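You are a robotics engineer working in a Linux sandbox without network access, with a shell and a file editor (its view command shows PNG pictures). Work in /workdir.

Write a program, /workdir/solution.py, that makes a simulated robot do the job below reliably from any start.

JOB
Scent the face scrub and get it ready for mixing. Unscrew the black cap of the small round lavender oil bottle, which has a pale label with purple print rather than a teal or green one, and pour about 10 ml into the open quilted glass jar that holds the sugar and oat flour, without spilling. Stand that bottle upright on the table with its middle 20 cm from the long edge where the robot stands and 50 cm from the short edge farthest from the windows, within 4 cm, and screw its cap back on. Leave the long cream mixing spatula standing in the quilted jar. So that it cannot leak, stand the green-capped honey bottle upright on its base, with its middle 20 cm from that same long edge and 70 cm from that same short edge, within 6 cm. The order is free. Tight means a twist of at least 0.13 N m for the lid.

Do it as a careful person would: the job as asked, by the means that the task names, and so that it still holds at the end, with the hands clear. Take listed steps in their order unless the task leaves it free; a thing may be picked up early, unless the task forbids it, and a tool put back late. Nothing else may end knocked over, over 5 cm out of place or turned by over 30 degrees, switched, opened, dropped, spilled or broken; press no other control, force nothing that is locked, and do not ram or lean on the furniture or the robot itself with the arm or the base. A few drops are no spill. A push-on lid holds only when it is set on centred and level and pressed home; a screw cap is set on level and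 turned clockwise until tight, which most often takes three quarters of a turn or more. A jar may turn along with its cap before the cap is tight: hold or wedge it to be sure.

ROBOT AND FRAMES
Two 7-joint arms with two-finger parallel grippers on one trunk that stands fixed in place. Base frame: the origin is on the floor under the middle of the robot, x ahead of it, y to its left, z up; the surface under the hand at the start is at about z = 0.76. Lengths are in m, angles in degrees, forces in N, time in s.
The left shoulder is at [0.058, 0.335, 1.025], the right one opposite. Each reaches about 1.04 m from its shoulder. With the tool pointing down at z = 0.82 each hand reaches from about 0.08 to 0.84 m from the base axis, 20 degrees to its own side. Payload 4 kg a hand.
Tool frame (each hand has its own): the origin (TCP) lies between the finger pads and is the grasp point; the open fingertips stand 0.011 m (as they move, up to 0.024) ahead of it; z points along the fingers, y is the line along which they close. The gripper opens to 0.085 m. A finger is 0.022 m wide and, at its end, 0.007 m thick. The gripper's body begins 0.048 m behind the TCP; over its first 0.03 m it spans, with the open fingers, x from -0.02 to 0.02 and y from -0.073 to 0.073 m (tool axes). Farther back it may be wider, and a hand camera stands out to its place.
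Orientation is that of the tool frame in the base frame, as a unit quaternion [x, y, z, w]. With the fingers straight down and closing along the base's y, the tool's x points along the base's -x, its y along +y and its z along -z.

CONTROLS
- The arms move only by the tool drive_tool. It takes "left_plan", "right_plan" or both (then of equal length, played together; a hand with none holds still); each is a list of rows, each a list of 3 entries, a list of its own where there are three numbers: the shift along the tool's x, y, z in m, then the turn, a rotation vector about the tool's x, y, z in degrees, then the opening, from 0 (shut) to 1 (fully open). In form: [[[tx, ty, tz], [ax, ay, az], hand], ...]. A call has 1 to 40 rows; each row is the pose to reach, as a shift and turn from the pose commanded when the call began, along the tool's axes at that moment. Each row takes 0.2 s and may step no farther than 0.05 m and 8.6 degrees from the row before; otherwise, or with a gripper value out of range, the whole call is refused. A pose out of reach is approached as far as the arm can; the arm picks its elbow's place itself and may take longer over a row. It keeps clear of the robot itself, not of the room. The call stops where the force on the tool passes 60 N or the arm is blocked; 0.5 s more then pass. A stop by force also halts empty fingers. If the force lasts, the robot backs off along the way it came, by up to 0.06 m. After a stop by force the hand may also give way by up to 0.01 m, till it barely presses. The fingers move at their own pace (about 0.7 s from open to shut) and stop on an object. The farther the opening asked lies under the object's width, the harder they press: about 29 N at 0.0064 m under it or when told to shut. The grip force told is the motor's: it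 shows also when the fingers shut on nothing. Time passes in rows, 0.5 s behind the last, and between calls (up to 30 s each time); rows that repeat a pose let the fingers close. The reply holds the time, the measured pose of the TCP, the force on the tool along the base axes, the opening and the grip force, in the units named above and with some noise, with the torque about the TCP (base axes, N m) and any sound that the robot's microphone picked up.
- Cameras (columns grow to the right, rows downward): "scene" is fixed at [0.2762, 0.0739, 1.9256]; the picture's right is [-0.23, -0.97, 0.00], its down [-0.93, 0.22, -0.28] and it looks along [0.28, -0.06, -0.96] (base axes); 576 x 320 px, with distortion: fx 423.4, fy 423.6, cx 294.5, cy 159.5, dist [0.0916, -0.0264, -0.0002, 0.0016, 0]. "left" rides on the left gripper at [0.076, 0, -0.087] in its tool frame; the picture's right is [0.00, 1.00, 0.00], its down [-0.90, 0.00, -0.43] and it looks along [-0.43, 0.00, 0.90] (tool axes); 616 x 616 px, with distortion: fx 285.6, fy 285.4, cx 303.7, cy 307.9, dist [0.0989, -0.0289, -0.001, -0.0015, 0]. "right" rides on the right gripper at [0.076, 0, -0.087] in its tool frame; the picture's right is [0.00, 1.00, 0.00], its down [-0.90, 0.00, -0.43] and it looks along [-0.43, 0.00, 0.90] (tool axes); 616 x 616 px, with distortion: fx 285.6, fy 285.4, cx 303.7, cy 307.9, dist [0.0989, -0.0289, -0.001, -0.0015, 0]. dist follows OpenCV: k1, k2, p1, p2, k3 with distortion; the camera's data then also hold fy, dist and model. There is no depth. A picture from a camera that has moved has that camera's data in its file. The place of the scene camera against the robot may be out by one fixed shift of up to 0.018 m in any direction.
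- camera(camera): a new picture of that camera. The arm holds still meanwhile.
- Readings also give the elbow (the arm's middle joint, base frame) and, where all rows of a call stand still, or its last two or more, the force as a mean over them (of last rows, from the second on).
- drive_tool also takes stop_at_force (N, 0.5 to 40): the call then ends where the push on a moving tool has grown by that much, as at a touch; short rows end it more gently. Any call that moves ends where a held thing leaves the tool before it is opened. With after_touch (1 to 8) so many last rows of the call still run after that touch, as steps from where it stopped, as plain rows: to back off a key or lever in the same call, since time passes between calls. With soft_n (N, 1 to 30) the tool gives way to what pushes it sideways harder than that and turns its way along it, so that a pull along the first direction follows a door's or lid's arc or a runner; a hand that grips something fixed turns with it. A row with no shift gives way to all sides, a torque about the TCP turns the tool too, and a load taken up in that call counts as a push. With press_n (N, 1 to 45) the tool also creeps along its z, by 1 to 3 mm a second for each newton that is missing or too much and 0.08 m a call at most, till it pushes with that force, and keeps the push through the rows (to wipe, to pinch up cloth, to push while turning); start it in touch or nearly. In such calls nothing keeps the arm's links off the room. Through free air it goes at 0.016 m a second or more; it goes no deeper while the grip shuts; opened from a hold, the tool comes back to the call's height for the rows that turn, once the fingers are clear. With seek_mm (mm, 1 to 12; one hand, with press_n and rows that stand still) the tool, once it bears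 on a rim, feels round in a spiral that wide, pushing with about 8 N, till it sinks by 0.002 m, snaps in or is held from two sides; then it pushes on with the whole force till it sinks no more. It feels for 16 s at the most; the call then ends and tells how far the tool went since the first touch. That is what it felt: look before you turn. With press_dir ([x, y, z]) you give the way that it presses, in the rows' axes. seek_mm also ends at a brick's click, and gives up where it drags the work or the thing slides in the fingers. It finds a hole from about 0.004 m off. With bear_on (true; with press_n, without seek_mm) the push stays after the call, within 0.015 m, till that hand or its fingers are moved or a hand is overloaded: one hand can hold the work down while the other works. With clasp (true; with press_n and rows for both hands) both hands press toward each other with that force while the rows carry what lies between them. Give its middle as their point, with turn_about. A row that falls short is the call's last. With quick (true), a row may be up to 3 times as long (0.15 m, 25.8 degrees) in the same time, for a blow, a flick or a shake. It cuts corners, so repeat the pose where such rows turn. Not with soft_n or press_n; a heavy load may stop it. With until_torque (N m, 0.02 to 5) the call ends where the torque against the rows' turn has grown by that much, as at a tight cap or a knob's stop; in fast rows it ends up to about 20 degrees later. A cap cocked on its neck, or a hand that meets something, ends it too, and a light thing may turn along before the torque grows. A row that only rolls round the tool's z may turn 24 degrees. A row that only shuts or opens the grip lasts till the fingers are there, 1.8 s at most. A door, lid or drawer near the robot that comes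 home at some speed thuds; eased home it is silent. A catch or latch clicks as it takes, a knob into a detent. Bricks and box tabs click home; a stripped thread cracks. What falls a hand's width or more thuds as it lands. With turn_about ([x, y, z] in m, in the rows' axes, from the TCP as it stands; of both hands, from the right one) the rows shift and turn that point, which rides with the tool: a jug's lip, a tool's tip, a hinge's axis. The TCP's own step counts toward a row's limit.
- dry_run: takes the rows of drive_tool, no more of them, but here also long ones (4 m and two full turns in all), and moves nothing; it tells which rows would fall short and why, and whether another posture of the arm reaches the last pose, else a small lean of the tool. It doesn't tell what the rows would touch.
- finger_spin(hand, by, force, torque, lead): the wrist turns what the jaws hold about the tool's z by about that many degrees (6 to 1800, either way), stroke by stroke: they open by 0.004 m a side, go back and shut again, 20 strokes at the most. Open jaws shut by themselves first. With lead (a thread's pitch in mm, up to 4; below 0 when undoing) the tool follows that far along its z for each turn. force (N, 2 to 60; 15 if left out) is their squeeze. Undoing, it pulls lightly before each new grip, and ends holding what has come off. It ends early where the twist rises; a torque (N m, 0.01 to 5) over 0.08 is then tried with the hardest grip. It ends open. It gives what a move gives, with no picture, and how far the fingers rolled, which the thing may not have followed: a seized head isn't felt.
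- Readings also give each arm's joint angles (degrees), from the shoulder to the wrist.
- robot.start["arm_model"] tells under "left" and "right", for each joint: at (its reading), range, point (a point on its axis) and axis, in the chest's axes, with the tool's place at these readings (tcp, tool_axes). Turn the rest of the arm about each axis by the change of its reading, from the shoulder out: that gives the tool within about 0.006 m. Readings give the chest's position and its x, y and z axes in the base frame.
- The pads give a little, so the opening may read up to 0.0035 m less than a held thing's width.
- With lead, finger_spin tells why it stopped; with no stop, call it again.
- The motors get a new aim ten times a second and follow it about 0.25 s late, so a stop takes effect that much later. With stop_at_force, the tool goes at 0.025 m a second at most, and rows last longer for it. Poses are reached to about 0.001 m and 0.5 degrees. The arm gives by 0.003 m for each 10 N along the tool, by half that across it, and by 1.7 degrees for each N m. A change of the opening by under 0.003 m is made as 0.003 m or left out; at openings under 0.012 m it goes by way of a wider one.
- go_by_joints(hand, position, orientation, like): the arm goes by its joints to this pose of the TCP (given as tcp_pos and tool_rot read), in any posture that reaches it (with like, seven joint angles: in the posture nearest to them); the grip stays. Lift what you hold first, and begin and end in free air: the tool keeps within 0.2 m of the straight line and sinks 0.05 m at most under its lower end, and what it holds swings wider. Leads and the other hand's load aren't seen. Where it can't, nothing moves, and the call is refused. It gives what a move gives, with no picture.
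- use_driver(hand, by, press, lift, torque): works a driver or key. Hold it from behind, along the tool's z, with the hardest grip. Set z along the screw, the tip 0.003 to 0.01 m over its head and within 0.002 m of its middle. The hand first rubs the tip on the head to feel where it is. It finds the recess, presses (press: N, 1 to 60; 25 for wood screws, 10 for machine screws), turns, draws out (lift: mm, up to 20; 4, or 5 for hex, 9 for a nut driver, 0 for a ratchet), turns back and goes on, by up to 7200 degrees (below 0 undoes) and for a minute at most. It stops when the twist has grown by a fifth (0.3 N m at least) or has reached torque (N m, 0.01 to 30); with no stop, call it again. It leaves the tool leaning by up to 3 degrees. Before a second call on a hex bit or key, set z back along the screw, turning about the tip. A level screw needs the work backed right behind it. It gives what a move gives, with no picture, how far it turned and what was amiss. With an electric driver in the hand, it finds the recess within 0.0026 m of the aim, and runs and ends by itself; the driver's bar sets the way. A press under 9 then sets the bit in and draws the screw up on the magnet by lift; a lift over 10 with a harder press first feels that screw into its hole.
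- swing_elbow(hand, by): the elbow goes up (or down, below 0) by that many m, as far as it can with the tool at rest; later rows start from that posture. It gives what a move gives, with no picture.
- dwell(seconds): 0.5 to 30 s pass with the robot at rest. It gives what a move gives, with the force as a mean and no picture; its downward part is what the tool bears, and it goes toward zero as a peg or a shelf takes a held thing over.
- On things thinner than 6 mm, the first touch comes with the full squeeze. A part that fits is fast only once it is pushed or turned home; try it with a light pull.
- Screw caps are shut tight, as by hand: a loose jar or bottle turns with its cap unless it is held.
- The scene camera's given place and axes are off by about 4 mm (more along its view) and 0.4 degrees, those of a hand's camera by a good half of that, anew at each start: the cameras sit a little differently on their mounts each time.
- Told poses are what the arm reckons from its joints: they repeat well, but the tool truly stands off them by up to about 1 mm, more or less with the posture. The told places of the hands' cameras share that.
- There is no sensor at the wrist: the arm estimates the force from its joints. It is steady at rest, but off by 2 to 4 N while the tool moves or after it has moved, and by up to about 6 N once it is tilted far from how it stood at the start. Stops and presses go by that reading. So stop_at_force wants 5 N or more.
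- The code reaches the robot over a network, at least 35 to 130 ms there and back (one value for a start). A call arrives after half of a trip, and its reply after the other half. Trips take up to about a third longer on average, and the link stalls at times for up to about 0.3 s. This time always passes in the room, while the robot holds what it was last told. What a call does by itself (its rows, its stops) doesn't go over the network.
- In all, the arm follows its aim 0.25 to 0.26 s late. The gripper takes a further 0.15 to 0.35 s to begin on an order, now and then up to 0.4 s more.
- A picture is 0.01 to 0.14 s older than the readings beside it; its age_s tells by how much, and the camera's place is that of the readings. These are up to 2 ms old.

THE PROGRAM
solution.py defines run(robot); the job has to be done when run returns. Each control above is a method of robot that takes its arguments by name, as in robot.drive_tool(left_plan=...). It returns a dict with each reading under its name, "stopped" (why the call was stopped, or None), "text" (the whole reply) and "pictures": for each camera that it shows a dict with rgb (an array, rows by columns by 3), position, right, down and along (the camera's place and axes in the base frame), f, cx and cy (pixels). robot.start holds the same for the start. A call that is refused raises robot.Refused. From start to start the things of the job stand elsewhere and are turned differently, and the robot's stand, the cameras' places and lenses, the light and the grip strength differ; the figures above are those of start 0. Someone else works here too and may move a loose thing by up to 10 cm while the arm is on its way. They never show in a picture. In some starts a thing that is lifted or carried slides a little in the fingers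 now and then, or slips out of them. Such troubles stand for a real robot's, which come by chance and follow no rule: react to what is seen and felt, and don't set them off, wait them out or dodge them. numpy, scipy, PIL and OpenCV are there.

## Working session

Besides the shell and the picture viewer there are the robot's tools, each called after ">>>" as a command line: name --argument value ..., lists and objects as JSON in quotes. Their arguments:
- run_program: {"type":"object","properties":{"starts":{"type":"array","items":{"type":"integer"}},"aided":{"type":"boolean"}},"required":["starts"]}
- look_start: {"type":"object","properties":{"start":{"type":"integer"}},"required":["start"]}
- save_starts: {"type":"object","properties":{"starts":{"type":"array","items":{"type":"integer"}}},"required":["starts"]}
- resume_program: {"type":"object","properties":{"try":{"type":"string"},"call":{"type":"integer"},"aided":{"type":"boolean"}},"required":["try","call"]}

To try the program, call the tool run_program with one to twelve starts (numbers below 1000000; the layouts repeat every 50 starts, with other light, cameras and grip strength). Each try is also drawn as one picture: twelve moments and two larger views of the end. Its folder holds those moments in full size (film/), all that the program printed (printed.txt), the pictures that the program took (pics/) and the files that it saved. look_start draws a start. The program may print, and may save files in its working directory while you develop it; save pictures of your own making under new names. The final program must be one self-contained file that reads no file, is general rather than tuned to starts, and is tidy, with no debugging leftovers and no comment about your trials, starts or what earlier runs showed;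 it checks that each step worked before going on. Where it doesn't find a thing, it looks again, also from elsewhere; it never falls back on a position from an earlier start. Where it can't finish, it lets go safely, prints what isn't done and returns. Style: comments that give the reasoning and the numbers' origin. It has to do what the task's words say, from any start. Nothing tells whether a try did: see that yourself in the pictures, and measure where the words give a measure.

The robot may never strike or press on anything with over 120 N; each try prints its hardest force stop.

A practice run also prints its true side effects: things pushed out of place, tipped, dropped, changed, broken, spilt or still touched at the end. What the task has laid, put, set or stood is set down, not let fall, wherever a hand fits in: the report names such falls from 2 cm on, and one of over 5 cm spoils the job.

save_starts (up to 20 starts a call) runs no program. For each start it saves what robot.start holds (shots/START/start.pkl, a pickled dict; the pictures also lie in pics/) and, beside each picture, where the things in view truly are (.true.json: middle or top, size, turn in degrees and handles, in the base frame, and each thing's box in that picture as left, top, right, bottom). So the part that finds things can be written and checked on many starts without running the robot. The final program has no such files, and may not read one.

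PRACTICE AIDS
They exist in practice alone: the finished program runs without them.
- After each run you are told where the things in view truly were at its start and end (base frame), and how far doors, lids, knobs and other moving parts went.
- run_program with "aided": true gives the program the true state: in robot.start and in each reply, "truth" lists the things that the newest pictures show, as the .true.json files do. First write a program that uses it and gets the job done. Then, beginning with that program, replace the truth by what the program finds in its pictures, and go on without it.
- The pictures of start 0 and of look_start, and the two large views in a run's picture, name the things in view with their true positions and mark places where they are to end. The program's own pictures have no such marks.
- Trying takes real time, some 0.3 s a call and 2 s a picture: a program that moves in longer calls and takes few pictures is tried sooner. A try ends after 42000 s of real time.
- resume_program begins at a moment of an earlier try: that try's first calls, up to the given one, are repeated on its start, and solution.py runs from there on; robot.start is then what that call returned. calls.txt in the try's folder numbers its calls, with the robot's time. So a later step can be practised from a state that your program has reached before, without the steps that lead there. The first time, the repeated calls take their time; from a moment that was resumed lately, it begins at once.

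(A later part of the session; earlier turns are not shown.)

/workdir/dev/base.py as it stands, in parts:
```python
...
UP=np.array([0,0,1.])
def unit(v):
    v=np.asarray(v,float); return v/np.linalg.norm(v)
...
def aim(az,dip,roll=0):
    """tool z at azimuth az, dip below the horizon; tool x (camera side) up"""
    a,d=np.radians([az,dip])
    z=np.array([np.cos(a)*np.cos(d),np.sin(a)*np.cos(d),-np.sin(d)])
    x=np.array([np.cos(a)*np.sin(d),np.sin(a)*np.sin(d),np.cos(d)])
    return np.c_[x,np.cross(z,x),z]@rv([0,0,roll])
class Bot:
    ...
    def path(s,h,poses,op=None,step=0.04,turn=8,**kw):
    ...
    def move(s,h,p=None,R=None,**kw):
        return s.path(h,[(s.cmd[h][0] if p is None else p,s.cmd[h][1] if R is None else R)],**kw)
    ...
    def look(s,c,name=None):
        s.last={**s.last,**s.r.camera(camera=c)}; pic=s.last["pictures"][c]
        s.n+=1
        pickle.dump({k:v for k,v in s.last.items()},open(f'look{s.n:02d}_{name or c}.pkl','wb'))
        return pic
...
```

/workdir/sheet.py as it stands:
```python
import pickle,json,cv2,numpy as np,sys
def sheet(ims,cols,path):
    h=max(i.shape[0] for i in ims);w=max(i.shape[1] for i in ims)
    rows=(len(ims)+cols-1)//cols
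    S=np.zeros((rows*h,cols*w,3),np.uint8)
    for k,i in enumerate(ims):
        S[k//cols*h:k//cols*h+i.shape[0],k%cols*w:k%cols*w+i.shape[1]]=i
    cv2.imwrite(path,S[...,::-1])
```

>>> run_program --starts '[2]' --aided true

```text
start 2: the program ran to its end; ended at 102 s after 31 calls; force stops 0; side effects: vanilla tipped; vanilla was pushed out of place; scrub jar was pushed out of place; lavender oil is still touched; lavender oil/cap is still touched; picture: runs/009_start2/film.png
truly, at the start (base frame, m): lavender oil bottle middle [0.735, 0.315, 0.8], turned -80.0 degrees; quilted glass jar middle [0.872, -0.099, 0.811], turned 82.0 degrees; mixing spatula middle [0.585, -0.169, 0.762], turned 95.0 degrees; honey bottle middle [0.716, 0.041, 0.788], turned -66.0 degrees; large measuring spoon middle [0.715, -0.142, 0.769], turned 20.0 degrees; lid middle [0.615, 0.625, 0.834], turned -70.0 degrees
truly, at the end (base frame, m): lavender oil bottle middle [0.631, -0.502, 0.981], turned -120.0 degrees; quilted glass jar middle [0.7, -0.56, 0.829], turned 52.0 degrees; mixing spatula middle [0.585, -0.169, 0.762], turned 95.0 degrees; honey bottle middle [0.716, 0.041, 0.788], turned -66.0 degrees; lid middle [0.552, 0.3, 1.065], turned 72.0 degrees; kitchen scale middle [0.675, -0.575, 0.769], turned -90.0 degrees; small measuring spoon middle [0.691, -0.399, 0.765], turned -2.0 degrees; medium measuring spoon middle [0.709, -0.35, 0.766], turned 7.0 degrees; lid middle [0.7, 0.385, 0.834], turned -105.0 degrees; vanilla cap middle [0.55, 0.221, 0.773], turned -78.0 degrees; vanilla extract bottle middle [0.596, 0.231, 0.773], turned -78.0 degrees; tea tree oil bottle middle [0.7, 0.385, 0.8], turned -105.0 degrees; gift jar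 lid middle [0.655, 0.5, 0.811], turned -90.0 degrees; metal screw band middle [0.685, 0.148, 0.768], turned -60.0 degrees; small gift jar middle [0.655, 0.5, 0.788], turned -90.0 degrees; flat metal lid middle [0.685, 0.148, 0.761], turned -76.0 degrees
truly, parts that move: honey flip lid turns from 0 (shut) to 165 (open) degrees: 0 at the start, 0 to 0 on the way, 0 at the end; kitchen scale tare button slides from 0 (shut) to 2 (open) mm: -0 at the start, -0 to -0 on the way, -0 at the end
 -6.4, 90.3, -29.1] None []
move left t 53.0 p [0.5195 0.0998 0.9804] err [-0.0005 -0.0002  0.0004] 0.1 F [1.6, 0.9, 1.8] T [-0.14, 0.21, -0.09] w 0.0236 30.5 q [35.8, 30.8, 15.6, 77.8, -8.2, 72.4, -89.9] None []
move right t 55.1 p [ 0.4777 -0.018   0.9066] err [ 0.0005 -0.0005  0.0006] 0.1 F [-0.6, -1.8, -1.7] T [0.1, 0.09, 0.03] w 0.06 0.1 q [-2.0, 63.9, -7.3, 128.1, 67.8, -88.5, 13.6] None []
move right t 56.8 p [0.5182 0.0951 0.9059] err [-0.0001 -0.0002 -0.0001] 0.1 F [0.8, -2.3, -2.1] T [0.07, 0.19, 0.13] w 0.06 0.1 q [9.9, 64.2, -14.7, 116.4, 52.9, -79.5, 7.9] None []
move right t 58.5 p [0.5182 0.095  0.9061] err [-0.0001 -0.0003  0.0001] 0.1 F [0.5, -2.2, -1.7] T [-0.01, 0.21, 0.23] w 0.0312 30.5 q [9.8, 64.1, -14.7, 116.4, 52.9, -79.5, 7.8] None []
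   TRUTH {'name': 'lavender oil bottle', 'centre': [0.52, 0.101, 0.93], 'size': [0.032, 0.032, 0.08], 'yaw': -40.0, 'tilt': 0, 'foot_top_z': [0.89, 0.97]}
clock: 90.1
left_tcp_pos: [0.5223, 0.1004, 0.9881]
left_tool_rot: [0.086, 0.996, 0.002, 0.005]
left_ft_force: [3.5, 1.0, 0.7]
left_wrist_torque: [-0.15, 0.27, -0.09]
left_gripper_width: 0.0232
left_grasp_force: 30.3
left_joint angles: [56.5, 37.6, 54.8, 77.6, -30.1, 79.5, -172.4]
left_elbow: [0.2111, 0.117, 1.355]
right_tcp_pos: [0.5189, 0.0954, 0.9074]
right_tool_rot: [0.58, 0.405, 0.579, -0.405]
right_ft_force: [-0.5, -2.5, -1.8]
right_wrist_torque: [0.0, 0.23, 0.06]
right_gripper_width: 0.0308
right_grasp_force: 31.0
right_joint angles: [9.8, 63.9, -14.8, 116.3, 53.0, -79.1, 7.5]
right_elbow: [0.433, -0.271, 1.2111]
chest position: [0.0001, 0.0001, 1.0249]
chest axes: [[1.0, 0.0, 0.0], [0.0, 1.0, 0.0], [0.0, 0.0, 1.0]]
fingers rolled: -281.0
strokes: 4
stopped: it has come off its thread and is still held
move left t 91.4 p [0.5223 0.1006 1.0486] err [0.     0.0002 0.0005] 0.0 F [-0.1, 1.4, -0.3] T [-0.17, -0.18, 0.06] w 0.0232 30.8 q [55.4, 35.1, 55.7, 69.3, -28.1, 88.6, -175.0] None []
move left t 96.5 p [0.5501 0.2999 1.0801] err [ 0.0001 -0.0001  0.0001] 0.3 F [0.1, 0.6, 2.4] T [-0.07, -0.12, -0.19] w 0.0232 30.9 q [15.1, 25.2, 20.0, 68.7, -8.6, 87.5, 3.5] None []
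move right t 99.2 p [ 0.6201 -0.3006  0.9615] err [ 0.0001 -0.0006  0.0015] 0.3 F [-0.3, -0.6, -2.2] T [-0.13, 0.02, 0.06] w 0.0308 31.0 q [-16.0, 57.5, -13.4, 140.7, 18.9, -103.3, 16.4] None []
move right t 101.6 p [ 0.621  -0.4989  0.9611] err [0.001  0.0011 0.0011] 0.3 F [-1.4, -0.6, -1.4] T [-0.28, 0.12, 0.14] w 0.0304 31.1 q [-26.5, 39.5, -10.3, 136.7, 1.8, -70.8, 6.5] None []
```

```bash
cd /workdir; cat > dev/pourlib.py <<'E'
JAR=np.array([0.70,-0.56,0.879]); AZ=-15; DIP=15; MOUTH=0.064
def pourpose(th,over=0.004,gap=0.004,side=1,dip=DIP):
    phi=np.degrees(np.arccos(np.cos(np.radians(th))/np.cos(np.radians(dip))))
    R=aim(AZ,dip,side*phi); u=R[:,0]
    dn=unit(-UP+u*u[2]); h=unit([u[0],u[1],0])
    lip=JAR+h*over
    p=lip-dn*0.009-u*MOUTH-R[:,2]*0.005
    # lowest height that clears the rim
    a=np.linspace(0,2*np.pi,24,endpoint=False); pts=[]
    for x in np.arange(0,0.0801,0.002):
        r=np.interp(x,[0,0.045,0.06,0.08],[0.016,0.016,0.0105,0.0095])
        pts.append(np.c_[np.full(24,x+MOUTH-0.08),r*np.cos(a),0.005+r*np.sin(a)])
    for y in(-1,1):
        pts.append([[x,y*yy,z] for x in(-0.0135,0.0135) for yy,z in((0.016,0.023),(0.024,0.023),(0.03,-0.005),(0.047,-0.028),(0.055,-0.045),(0.066,-0.07))])
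    P=np.concatenate(pts)@R.T+p
    d=np.linalg.norm(P[:,:2]-JAR[:2],axis=1)
    near=(d<0.033+gap)&(d>0.026-gap)
    need=(JAR[2]+gap-P[near,2]).max()
    return p+UP*need,R,need
def setup(robot):
    r=robot.dwell(seconds=0.5); robot.start.update(r)
    b=Bot(robot); b.op={'left':0,'right':0}; return b
def read(b):
    b.move('right',[0.62,-0.5,0.97],aim(AZ,0),turn=6); b.r.dwell(seconds=1.5); b.look('right','level')
    b.move('right',[0.58,-0.48,0.95],aim(AZ,40),turn=6); b.look('right','scale')
def tilt(b,a0,a1,rate,**kw):
    n=int(np.ceil(abs(a1-a0)/(rate*0.2)))
    b.path('right',[pourpose(t,**kw)[:2] for t in np.linspace(a0,a1,n+1)[1:]],turn=8.5)
E
cat > dev/e7.py <<'E'
def run(robot):
    b=setup(robot)
    print([(t,round(pourpose(t)[2],4)) for t in range(40,130,10)])
    read(b)
    for th in (72,78,84,90,96):
        p,R,_=pourpose(45); b.move('right',p+[0,0,0.02],R,turn=6)
        tilt(b,45,60,20); tilt(b,60,th,8); b.look('right'); robot.dwell(seconds=2); b.look('right'); tilt(b,th,45,25)
        b.move('right',p+[0,0,0.03],R)
        read(b)
E
cat dev/base.py dev/pourlib.py dev/e7.py > solution.py
```

```text
(no output)
```

>>> resume_program --try "009_start2" --call 31

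```text
start 2: the program ran to its end; ended at 209 s after 71 calls; force stops 0; side effects: vanilla tipped; lavender oil tipped; scrub jar was pushed out of place; vanilla was pushed out of place; lavender oil is still touched; lavender oil/cap is still touched; picture: runs/010_start2/film.png
truly, at the start (base frame, m): lavender oil bottle middle [0.735, 0.315, 0.8], turned -80.0 degrees; quilted glass jar middle [0.872, -0.099, 0.811], turned 82.0 degrees; mixing spatula middle [0.585, -0.169, 0.762], turned 95.0 degrees; honey bottle middle [0.716, 0.041, 0.788], turned -66.0 degrees; large measuring spoon middle [0.715, -0.142, 0.769], turned 20.0 degrees; lid middle [0.615, 0.625, 0.834], turned -70.0 degrees
truly, at the end (base frame, m): lavender oil bottle middle [0.594, -0.484, 0.961], turned -115.0 degrees; quilted glass jar middle [0.698, -0.571, 0.829], turned 56.0 degrees; mixing spatula middle [0.585, -0.169, 0.762], turned 95.0 degrees; honey bottle middle [0.716, 0.041, 0.788], turned -66.0 degrees; lid middle [0.552, 0.3, 1.066], turned 72.0 degrees; kitchen scale middle [0.675, -0.575, 0.769], turned -90.0 degrees; kitchen scale tare button middle [0.589, -0.63, 0.779], slid to -0.0 (shut 0.0, open 0.002); small measuring spoon middle [0.691, -0.399, 0.765], turned -2.0 degrees; medium measuring spoon middle [0.709, -0.35, 0.766], turned 7.0 degrees; lid middle [0.7, 0.385, 0.834], turned -105.0 degrees; vanilla cap middle [0.55, 0.221, 0.773], turned -78.0 degrees; vanilla extract bottle middle [0.596, 0.231, 0.773], turned -78.0 degrees; tea tree oil bottle middle [0.7, 0.385, 0.8], turned -105.0 degrees; gift jar lid middle [0.655, 0.5, 0.811], turned -90.0 degrees; metal screw band middle [0.685, 0.148, 0.768], turned -60.0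 degrees; small gift jar middle [0.655, 0.5, 0.788], turned -90.0 degrees
truly, parts that move: honey flip lid turns from 0 (shut) to 165 (open) degrees: 0 at the start, 0 to 0 on the way, 0 at the end; kitchen scale tare button slides from 0 (shut) to 2 (open) mm: -0 at the start, -0 to -0 on the way, -0 at the end
.7008 -0.5031  0.9016] err [-0.0005  0.     -0.0004] 0.2 F [-1.0, -0.9, -1.8] T [-0.37, 0.1, 0.37] w 0.0304 30.5 q [-35.5, 55.4, -28.3, 121.4, -3.0, -68.2, -34.4] None []
move right t 174.8 p [ 0.7106 -0.5003  0.8991] err [-0.0003  0.0005 -0.0012] 0.1 F [0.7, -1.2, -1.7] T [-0.24, 0.09, 0.11] w 0.0304 30.3 q [-42.8, 61.1, -40.7, 119.5, -4.6, -68.2, -53.4] None []
move right t 179.8 p [ 0.6943 -0.511   0.8947] err [-0.0006  0.0001 -0.0008] 0.2 F [0.1, 0.2, -1.4] T [-0.21, 0.05, 0.04] w 0.0304 30.8 q [-32.5, 54.4, -21.7, 122.2, -0.6, -68.8, -24.8] None []
move right t 180.6 p [ 0.6949 -0.5111  0.9247] err [ 0.      0.     -0.0008] 0.4 F [0.4, -0.5, -3.3] T [-0.38, -0.18, 0.15] w 0.0304 31.1 q [-33.0, 49.5, -22.6, 122.6, -2.1, -64.5, -25.1] None []
move right t 182.8 p [ 0.6197 -0.5     0.9699] err [-0.0003  0.     -0.0001] 0.4 F [0.9, -0.1, -2.0] T [-0.23, 0.14, -0.05] w 0.0304 30.7 q [-23.7, 53.0, -5.4, 137.9, 5.9, -100.2, 5.4] None []
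move right t 186.9 p [ 0.5796 -0.4804  0.9494] err [-0.0004 -0.0004 -0.0006] 0.4 F [-0.2, -1.6, -1.3] T [-0.03, -0.01, 0.42] w 0.0304 30.8 q [-22.4, 20.3, -6.2, 128.9, -0.3, -18.7, 3.0] None []
move right t 189.4 p [ 0.695  -0.5111  0.9147] err [ 0.0001  0.     -0.0008] 0.2 F [-0.2, -1.3, -2.1] T [-0.32, -0.03, 0.22] w 0.0304 31.2 q [-32.6, 51.1, -22.0, 122.5, -1.4, -66.1, -25.3] None []
move right t 190.7 p [ 0.7012 -0.5028  0.9013] err [-0.0001  0.0003 -0.0007] 0.1 F [-0.1, -0.7, -1.7] T [-0.27, 0.22, 0.04] w 0.0304 30.4 q [-35.0, 55.2, -27.6, 121.4, -2.7, -68.3, -35.4] None []
move right t 196.1 p [ 0.7115 -0.5025  0.9019] err [-0.0006 -0.     -0.0012] 0.2 F [0.2, -0.8, -1.1] T [-0.1, 0.09, 0.25] w 0.0304 31.1 q [-43.3, 60.9, -41.5, 119.2, -5.1, -67.4, -58.6] None []
move right t 201.5 p [ 0.6941 -0.5112  0.8946] err [-0.0008 -0.0001 -0.0009] 0.2 F [0.0, 0.4, -1.7] T [-0.2, -0.05, 0.2] w 0.0304 30.5 q [-32.0, 54.1, -20.9, 122.2, -0.4, -68.6, -25.6] None []
move right t 202.3 p [ 0.6938 -0.5113  0.9251] err [-0.0011 -0.0002 -0.0004] 0.4 F [1.0, 0.4, -2.6] T [-0.18, 0.09, -0.07] w 0.0304 30.5 q [-32.4, 49.2, -21.7, 122.8, -1.9, -64.4, -25.9] None []
move right t 204.5 p [ 0.6195 -0.4993  0.9697] err [-0.0005  0.0007 -0.0003] 0.2 F [1.0, -1.1, -0.6] T [-0.24, 0.26, 0.19] w 0.0304 30.7 q [-22.1, 53.0, -3.9, 138.1, 4.8, -100.5, 4.1] None []
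move right t 208.6 p [ 0.5793 -0.48    0.9498] err [-0.0007  0.     -0.0002] 0.3 F [0.8, -0.9, -1.2] T [0.06, 0.07, 0.17] w 0.0304 30.4 q [-21.2, 20.2, -4.9, 129.2, 0.3, -19.1, 1.8] None []
```

```bash
cd /workdir; head -1 runs/010_start2/printed.txt; ls runs/010_start2/*.pkl | wc -l; cat > pk.py <<'E'
import sys,cv2,numpy as np,pickle
from sheet import sheet
out,cols=sys.argv[1],int(sys.argv[2]); x0,y0,x1,y1=map(int,sys.argv[3].split(',')); z=float(sys.argv[4]); ims=[]
for f in sys.argv[5:]:
    d=pickle.load(open(f,'rb')); im=list(d['pictures'].values())[0]['rgb'] if 'pictures' in d else d['rgb']
    im=cv2.resize(np.ascontiguousarray(im[y0:y1,x0:x1]),None,fx=z,fy=z,interpolation=cv2.INTER_CUBIC); cv2.putText(im,f[5:][-40:],(4,14),0,0.45,(255,0,0),1); ims.append(im)
sheet(ims,cols,out)
E
R=runs/010_start2; python3 pk.py v/a.png 3 0,100,616,450 1 $R/*scale.pkl; python3 pk.py v/b.png 6 250,200,360,440 3 $R/*level.pkl; python3 pk.py v/c.png 4 250,50,616,400 1.3 $R/*right.pkl
```

```text
[(40, np.float64(0.0764)), (50, np.float64(0.0515)), (60, np.float64(0.0459)), (70, np.float64(0.0263)), (80, np.float64(0.0182)), (90, np.float64(0.011)), (100, np.float64(0.0046)), (110, np.float64(-0.0014)), (120, np.float64(-0.0062))]
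22
```

View /workdir/v/a.png

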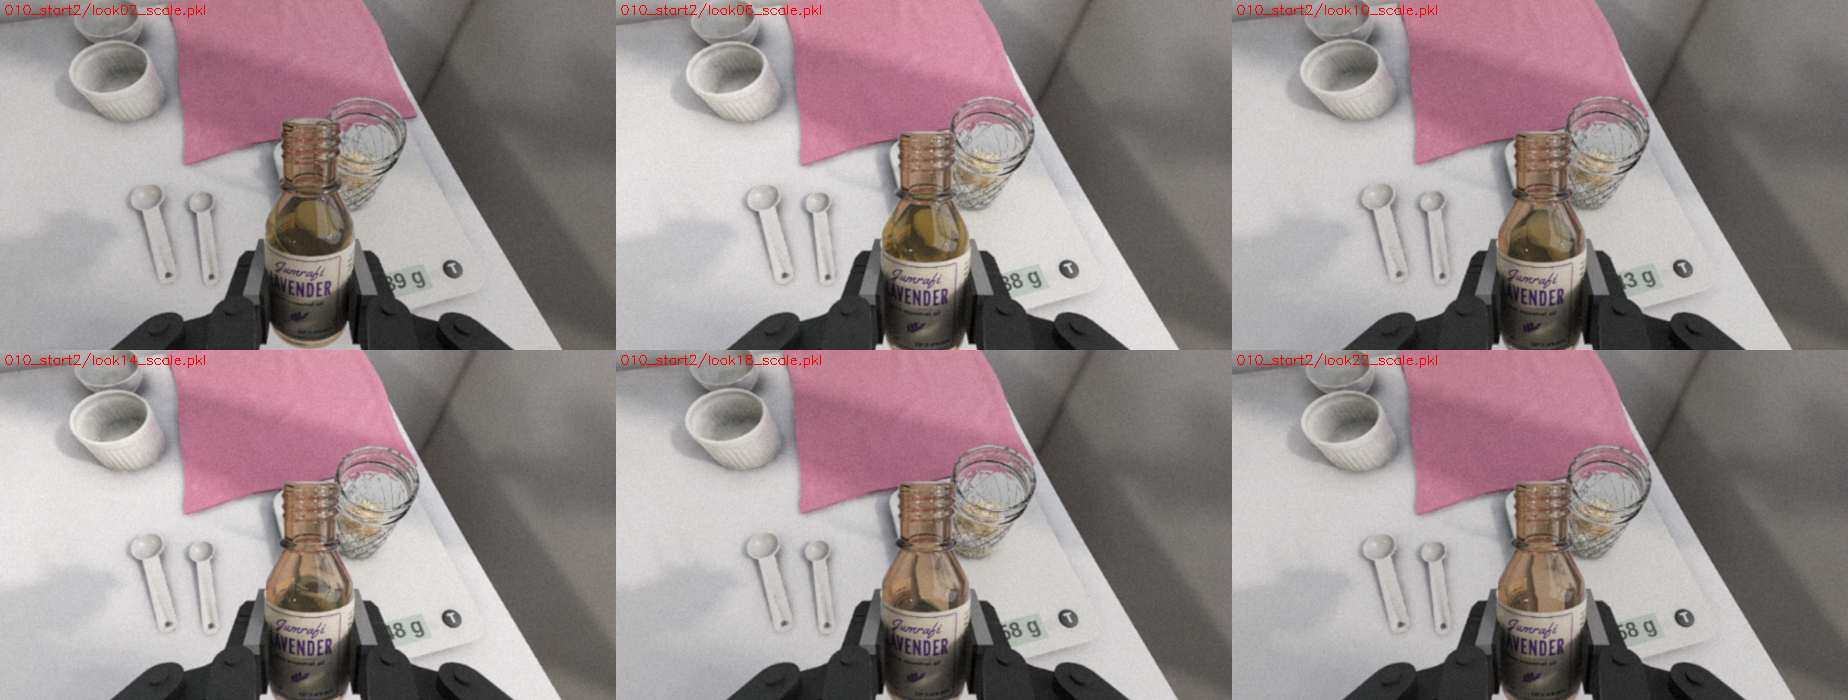

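View /workdir/v/b.png

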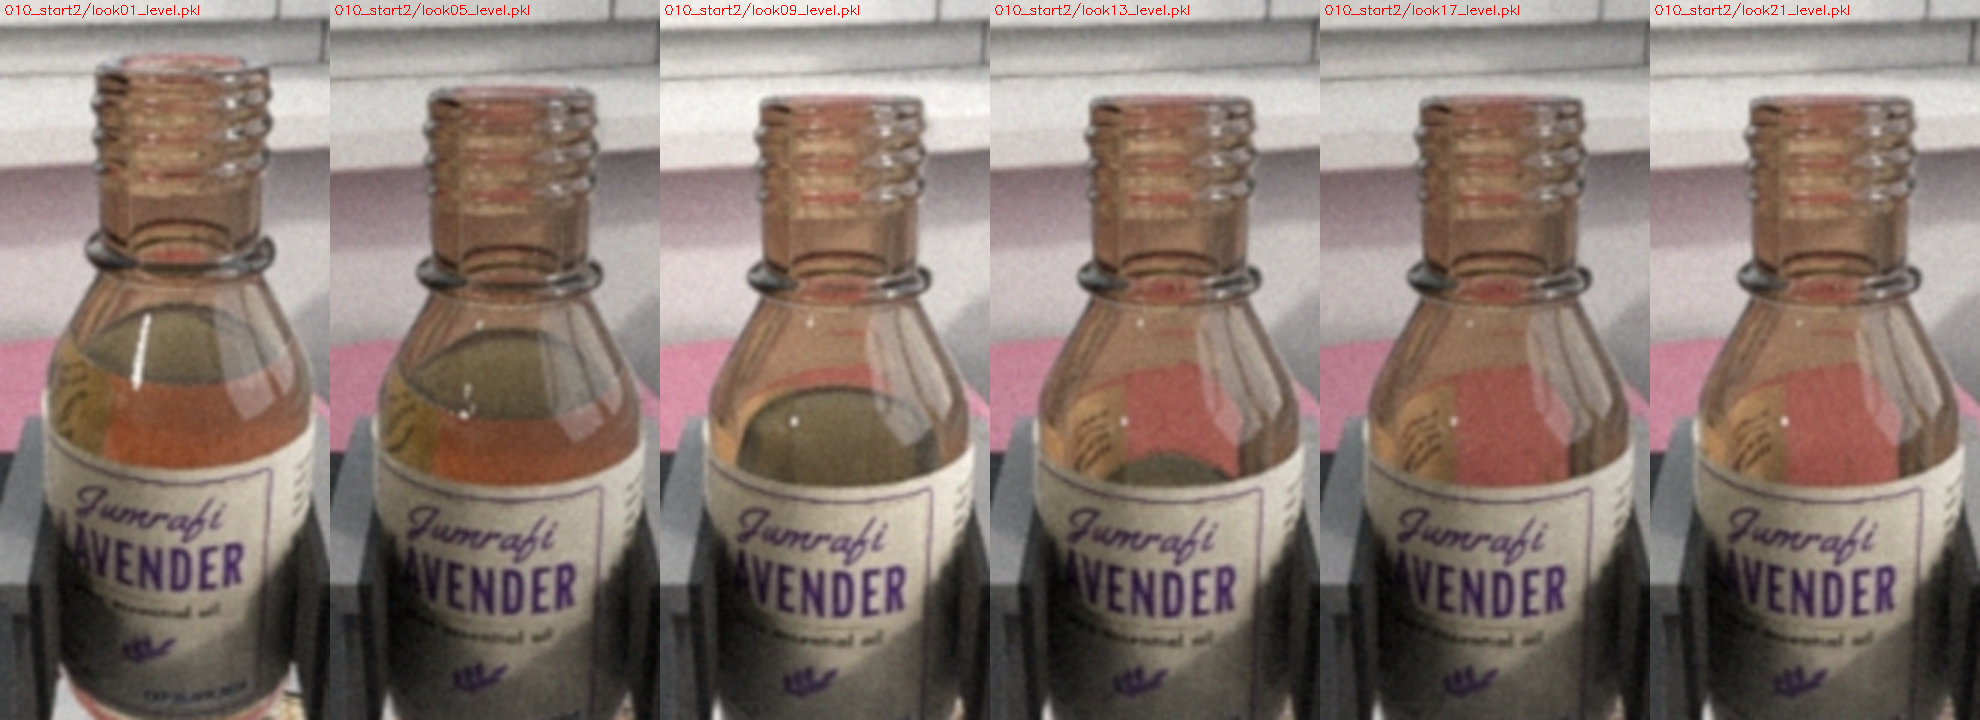

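View /workdir/v/c.png

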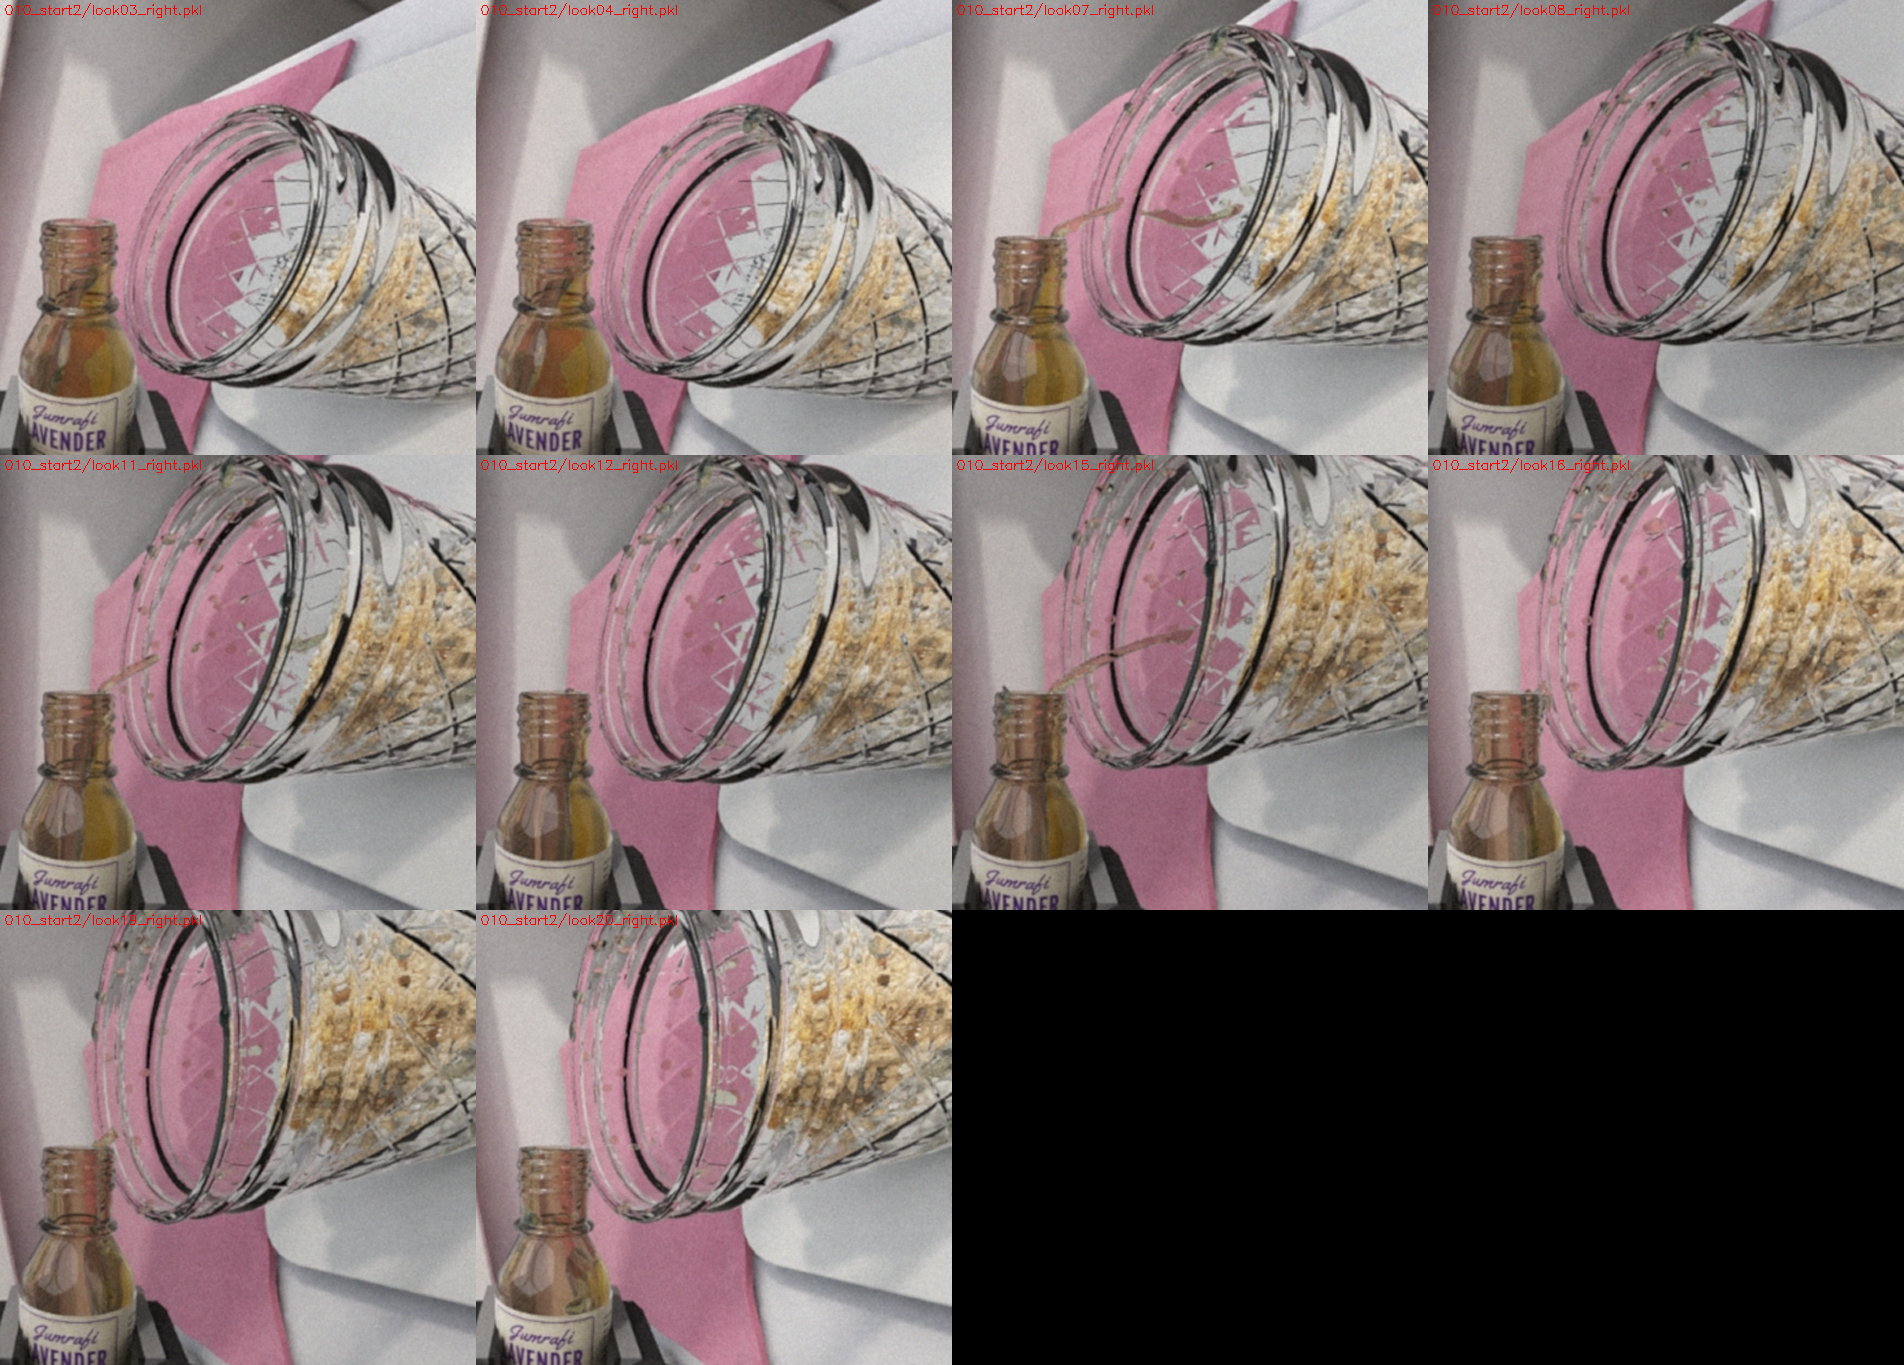

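```bash
cd /workdir; cat > dev/e7.py <<'E'
def read(b):
    b.move('right',[0.62,-0.45,0.98],aim(0,10),turn=6)
    b.move('right',[0.50,-0.1,0.93],aim(80,0),turn=6); b.r.dwell(seconds=1.5); b.look('right','level')
    b.move('right',[0.50,-0.1,0.93],aim(80,20),turn=6); b.r.dwell(seconds=1.5); b.look('right','lev20')
    b.move('right',[0.6,-0.43,0.96],aim(0,40),turn=6); b.look('right','scale')
    b.move('right',[0.66,-0.48,0.98],aim(AZ,15),turn=6)
def run(robot):
    b=setup(robot)
    read(b)
    for th in (74,77,80,83,86,89):
        kw=dict(over=-0.003)
        p,R,_=pourpose(50,**kw); b.move('right',p+[0,0,0.04],R,turn=6); b.move('right',p,R)
        tilt(b,50,62,20,**kw); tilt(b,62,th,10,**kw); robot.dwell(seconds=2.5); b.look('right'); tilt(b,th,50,25,**kw)
        b.move('right',p+[0,0,0.05],R)
        read(b)
E
cat dev/base.py dev/pourlib.py dev/e7.py > solution.py
```

```text
(no output)
```

>>> resume_program --try "009_start2" --call 31

```text
start 2: the program ran to its end; ended at 299 s after 119 calls; force stops 0; side effects: vanilla tipped; scrub jar was pushed out of place; vanilla was pushed out of place; lavender oil is still touched; lavender oil/cap is still touched; picture: runs/011_start2/film.png
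truly, at the start (base frame, m): lavender oil bottle middle [0.735, 0.315, 0.8], turned -80.0 degrees; quilted glass jar middle [0.872, -0.099, 0.811], turned 82.0 degrees; mixing spatula middle [0.585, -0.169, 0.762], turned 95.0 degrees; honey bottle middle [0.716, 0.041, 0.788], turned -66.0 degrees; large measuring spoon middle [0.715, -0.142, 0.769], turned 20.0 degrees; lid middle [0.615, 0.625, 0.834], turned -70.0 degrees
truly, at the end (base frame, m): lavender oil bottle middle [0.657, -0.479, 0.988], turned -119.0 degrees; quilted glass jar middle [0.7, -0.56, 0.829], turned 52.0 degrees; white table top [0.7, 0.0, 0.76], turned -90.0 degrees; mixing spatula middle [0.585, -0.169, 0.762], turned 95.0 degrees; honey bottle middle [0.716, 0.041, 0.788], turned -66.0 degrees; lid middle [0.552, 0.3, 1.065], turned 73.0 degrees; kitchen scale middle [0.675, -0.575, 0.769], turned -90.0 degrees; small measuring spoon middle [0.691, -0.399, 0.765], turned -2.0 degrees; medium measuring spoon middle [0.709, -0.35, 0.766], turned 7.0 degrees; lid middle [0.7, 0.385, 0.834], turned -105.0 degrees; vanilla cap middle [0.55, 0.221, 0.773], turned -78.0 degrees; vanilla extract bottle middle [0.596, 0.231, 0.773], turned -78.0 degrees; tea tree oil bottle middle [0.7, 0.385, 0.8], turned -105.0 degrees; gift jar lid middle [0.655, 0.5, 0.811], turned -90.0 degrees; ramekin middle [0.915, -0.33, 0.783], turned -90.0 degrees; face cloth middle [0.944, -0.544, 0.763], its own corners [[0.789, -0.386, 0.763], [0.786, -0.688, 0.763], [1.09, -0.696, 0.763], [1.092, -0.394, 0.763]], 100% lying open
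truly, parts that move: kitchen scale tare button slides from 0 (shut) to 2 (open) mm: -0 at the start, -0 to -0 on the way, -0 at the end
move right t 266.2 p [ 0.5998 -0.4305  0.96  ] err [-0.0002 -0.0005  0.    ] 0.3 F [-0.4, 0.2, -1.1] T [-0.11, 0.19, 0.04] w 0.0304 31.0 q [11.6, 22.7, 38.7, 127.1, 61.0, -32.1, -51.6] None []
move right t 267.9 p [ 0.6596 -0.4803  0.9803] err [-0.0004 -0.0003  0.0003] 0.2 F [-0.3, -0.7, -2.7] T [-0.16, -0.03, 0.05] w 0.0304 30.1 q [20.4, 44.0, 47.9, 131.9, 11.5, -63.7, -34.7] None []
move right t 270.3 p [ 0.6972 -0.5018  0.9371] err [-0.0002 -0.0008 -0.0005] 0.2 F [-0.3, 0.1, -2.2] T [-0.24, 0.08, 0.04] w 0.0304 31.1 q [4.2, 47.1, 27.4, 124.1, 5.9, -63.7, -70.1] None []
move right t 271.4 p [ 0.697  -0.5012  0.8965] err [-0.0004 -0.0002 -0.0011] 0.1 F [0.0, -2.2, -1.6] T [-0.08, 0.12, 0.39] w 0.0304 30.5 q [4.0, 53.8, 26.7, 123.6, 3.5, -69.3, -70.8] None []
move right t 272.6 p [ 0.7021 -0.4962  0.887 ] err [-0.0008 -0.0007 -0.0011] 0.3 F [-0.2, -1.2, -1.4] T [-0.14, 0.09, 0.38] w 0.0304 30.4 q [0.9, 54.1, 21.2, 122.4, 1.7, -69.2, -78.8] None []
move right t 275.9 p [ 0.7124 -0.495   0.8988] err [-0.     -0.0012 -0.0006] 0.3 F [0.8, 0.6, -1.3] T [-0.11, 0.27, 0.12] w 0.0304 30.5 q [-6.2, 51.2, 10.7, 120.7, 0.4, -66.2, -97.8] None []
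move right t 281.2 p [ 0.6973 -0.5009  0.8968] err [-0.0001  0.0001 -0.0008] 0.1 F [0.8, -0.8, -0.9] T [-0.11, 0.17, -0.02] w 0.0304 31.3 q [3.6, 53.6, 26.2, 123.5, 3.5, -69.2, -70.3] None []
move right t 282.2 p [ 0.6974 -0.501   0.9472] err [ 0.     -0.     -0.0004] 0.2 F [-0.1, 0.2, -2.1] T [-0.21, -0.01, 0.09] w 0.0304 30.4 q [4.7, 45.4, 28.0, 124.1, 6.5, -62.1, -70.3] None []
move right t 284.6 p [ 0.6196 -0.4503  0.9795] err [-0.0004 -0.0003 -0.0005] 0.4 F [1.4, -1.3, -1.2] T [-0.28, 0.14, 0.19] w 0.0304 30.5 q [8.0, 48.8, 47.4, 139.1, 28.5, -93.4, -31.5] None []
move right t 288.1 p [ 0.4995 -0.1001  0.9298] err [-0.0005 -0.0001 -0.0002] 0.3 F [1.9, -2.9, -1.5] T [-0.08, 0.16, 0.16] w 0.0304 30.5 q [-4.7, 59.0, 8.9, 115.1, 88.7, -97.5, -6.5] None []
move right t 291.6 p [ 0.4996 -0.1     0.9301] err [-0.0004  0.      0.0001] 0.2 F [-0.6, -1.0, -1.8] T [-0.02, 0.12, -0.12] w 0.0304 31.1 q [2.9, 43.8, 16.1, 117.5, 92.1, -81.3, -20.4] None []
move right t 297.0 p [ 0.5991 -0.4298  0.96  ] err [-0.0009  0.0002  0.    ] 0.3 F [-0.5, -0.6, -1.7] T [-0.16, 0.04, 0.05] w 0.0304 30.7 q [8.9, 22.0, 35.3, 127.0, 60.8, -31.0, -50.7] None []
move right t 298.7 p [ 0.6598 -0.48    0.9798] err [-0.0002  0.     -0.0002] 0.3 F [-0.4, -0.2, -1.3] T [-0.27, 0.0, 0.15] w 0.0304 30.5 q [18.6, 42.8, 45.2, 131.7, 10.9, -63.2, -32.5] None []
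```

```bash
cd /workdir; R=runs/011_start2; python3 pk.py v/a.png 7 400,200,616,420 1.3 $R/*scale.pkl; python3 pk.py v/b.png 7 255,205,355,400 2.8 $R/*level.pkl $R/*lev20.pkl; python3 -c "
import cv2,numpy as np
a=cv2.imread('v/a.png');b=cv2.imread('v/b.png');w=min(a.shape[1],b.shape[1]);cv2.imwrite('v/a.png',np.r_[a[:,:w],b[:,:w]])"
```

```text
(no output)
```

View /workdir/v/a.png

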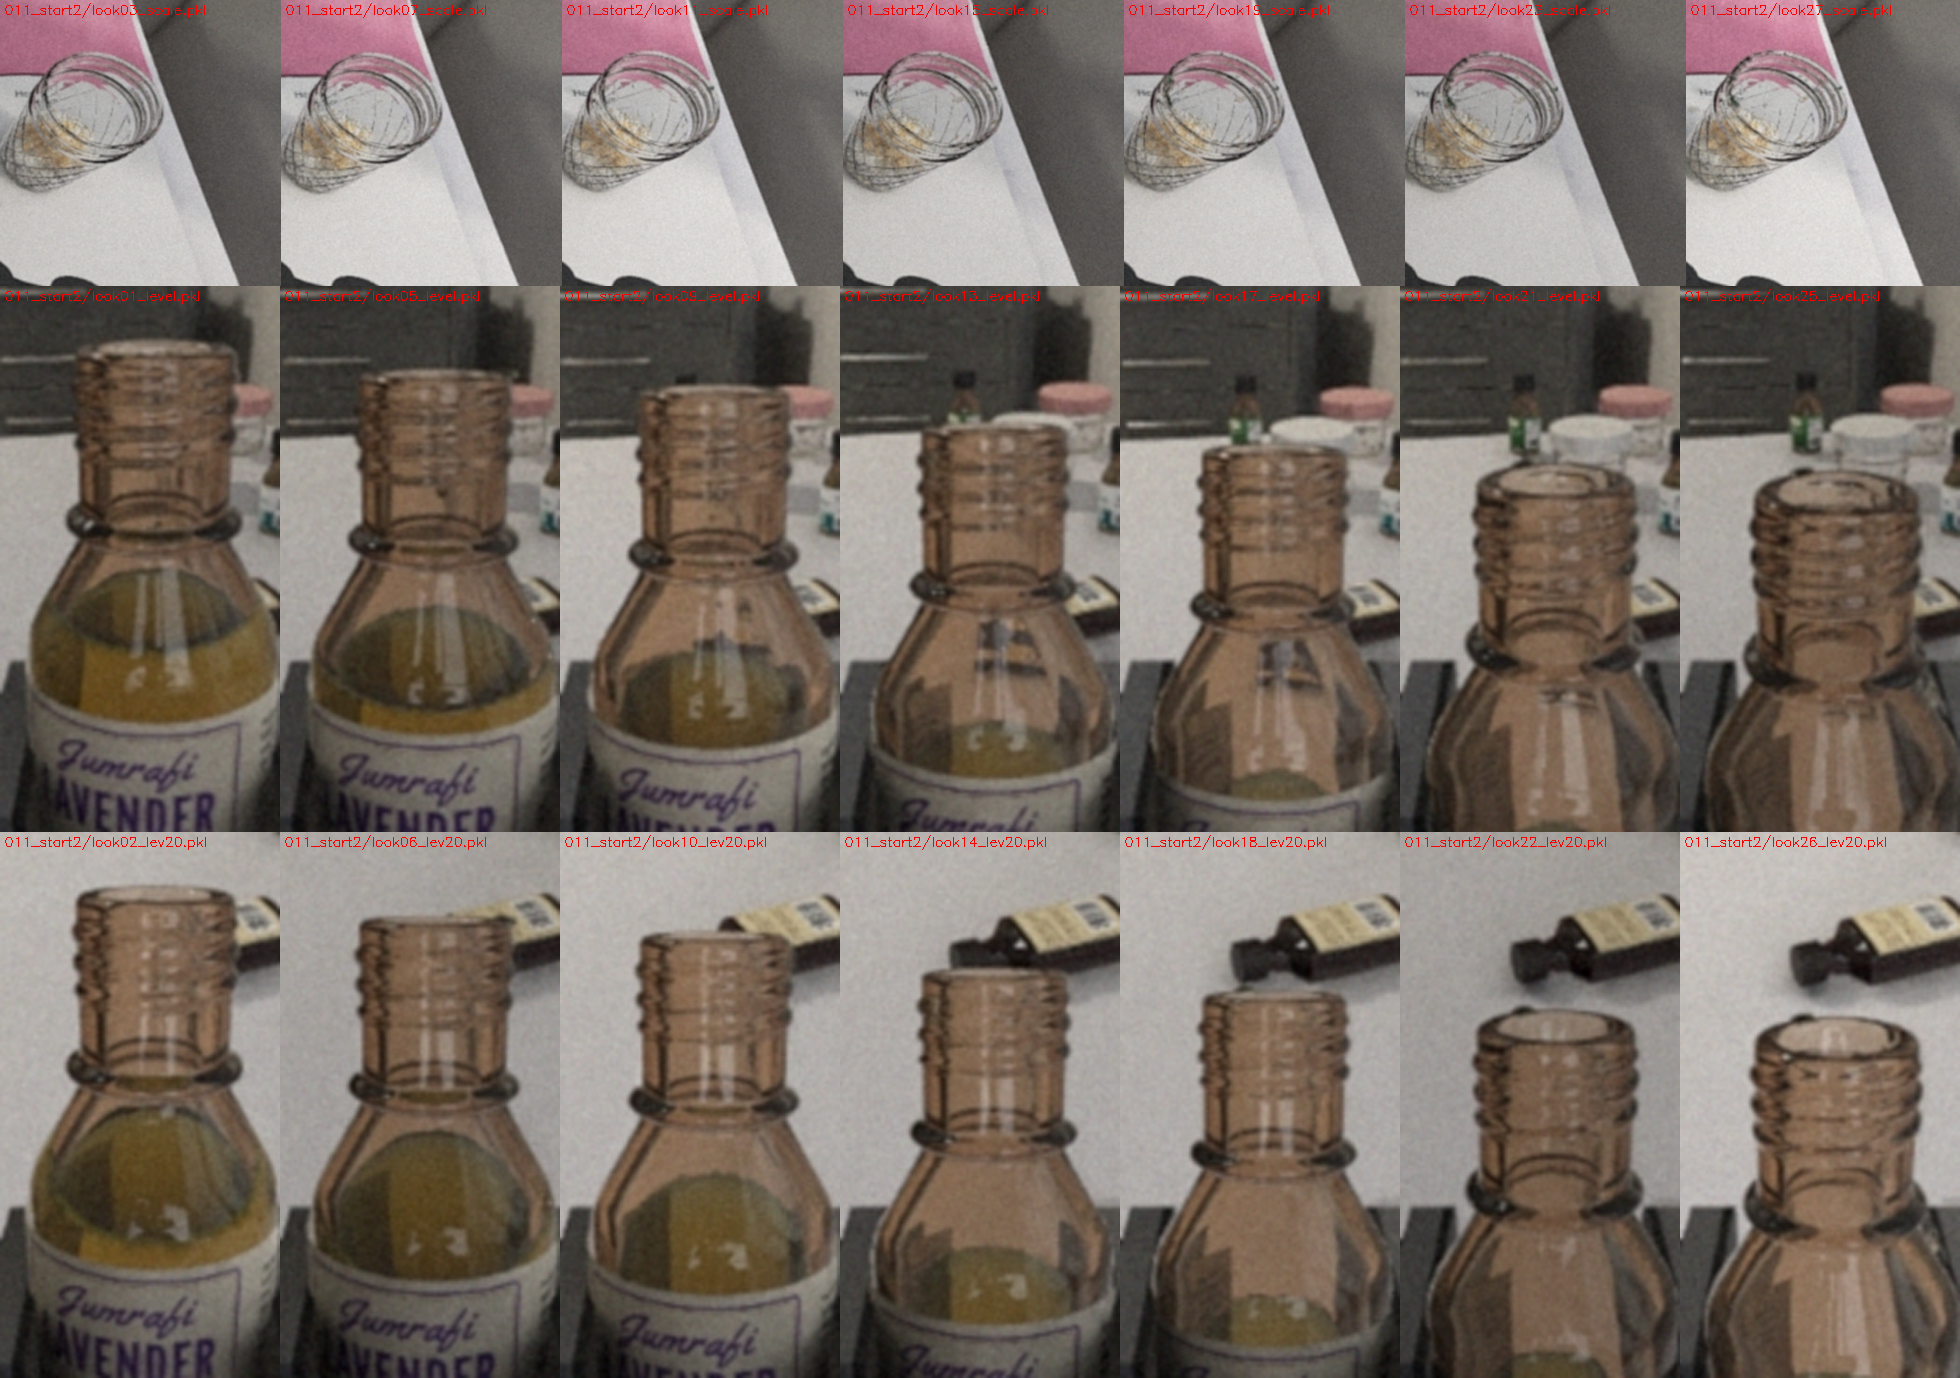

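```bash
cd /workdir; R=runs/011_start2; python3 pk.py v/a.png 4 150,200,616,560 1 $R/*scale.pkl
```

```text
(no output)
```

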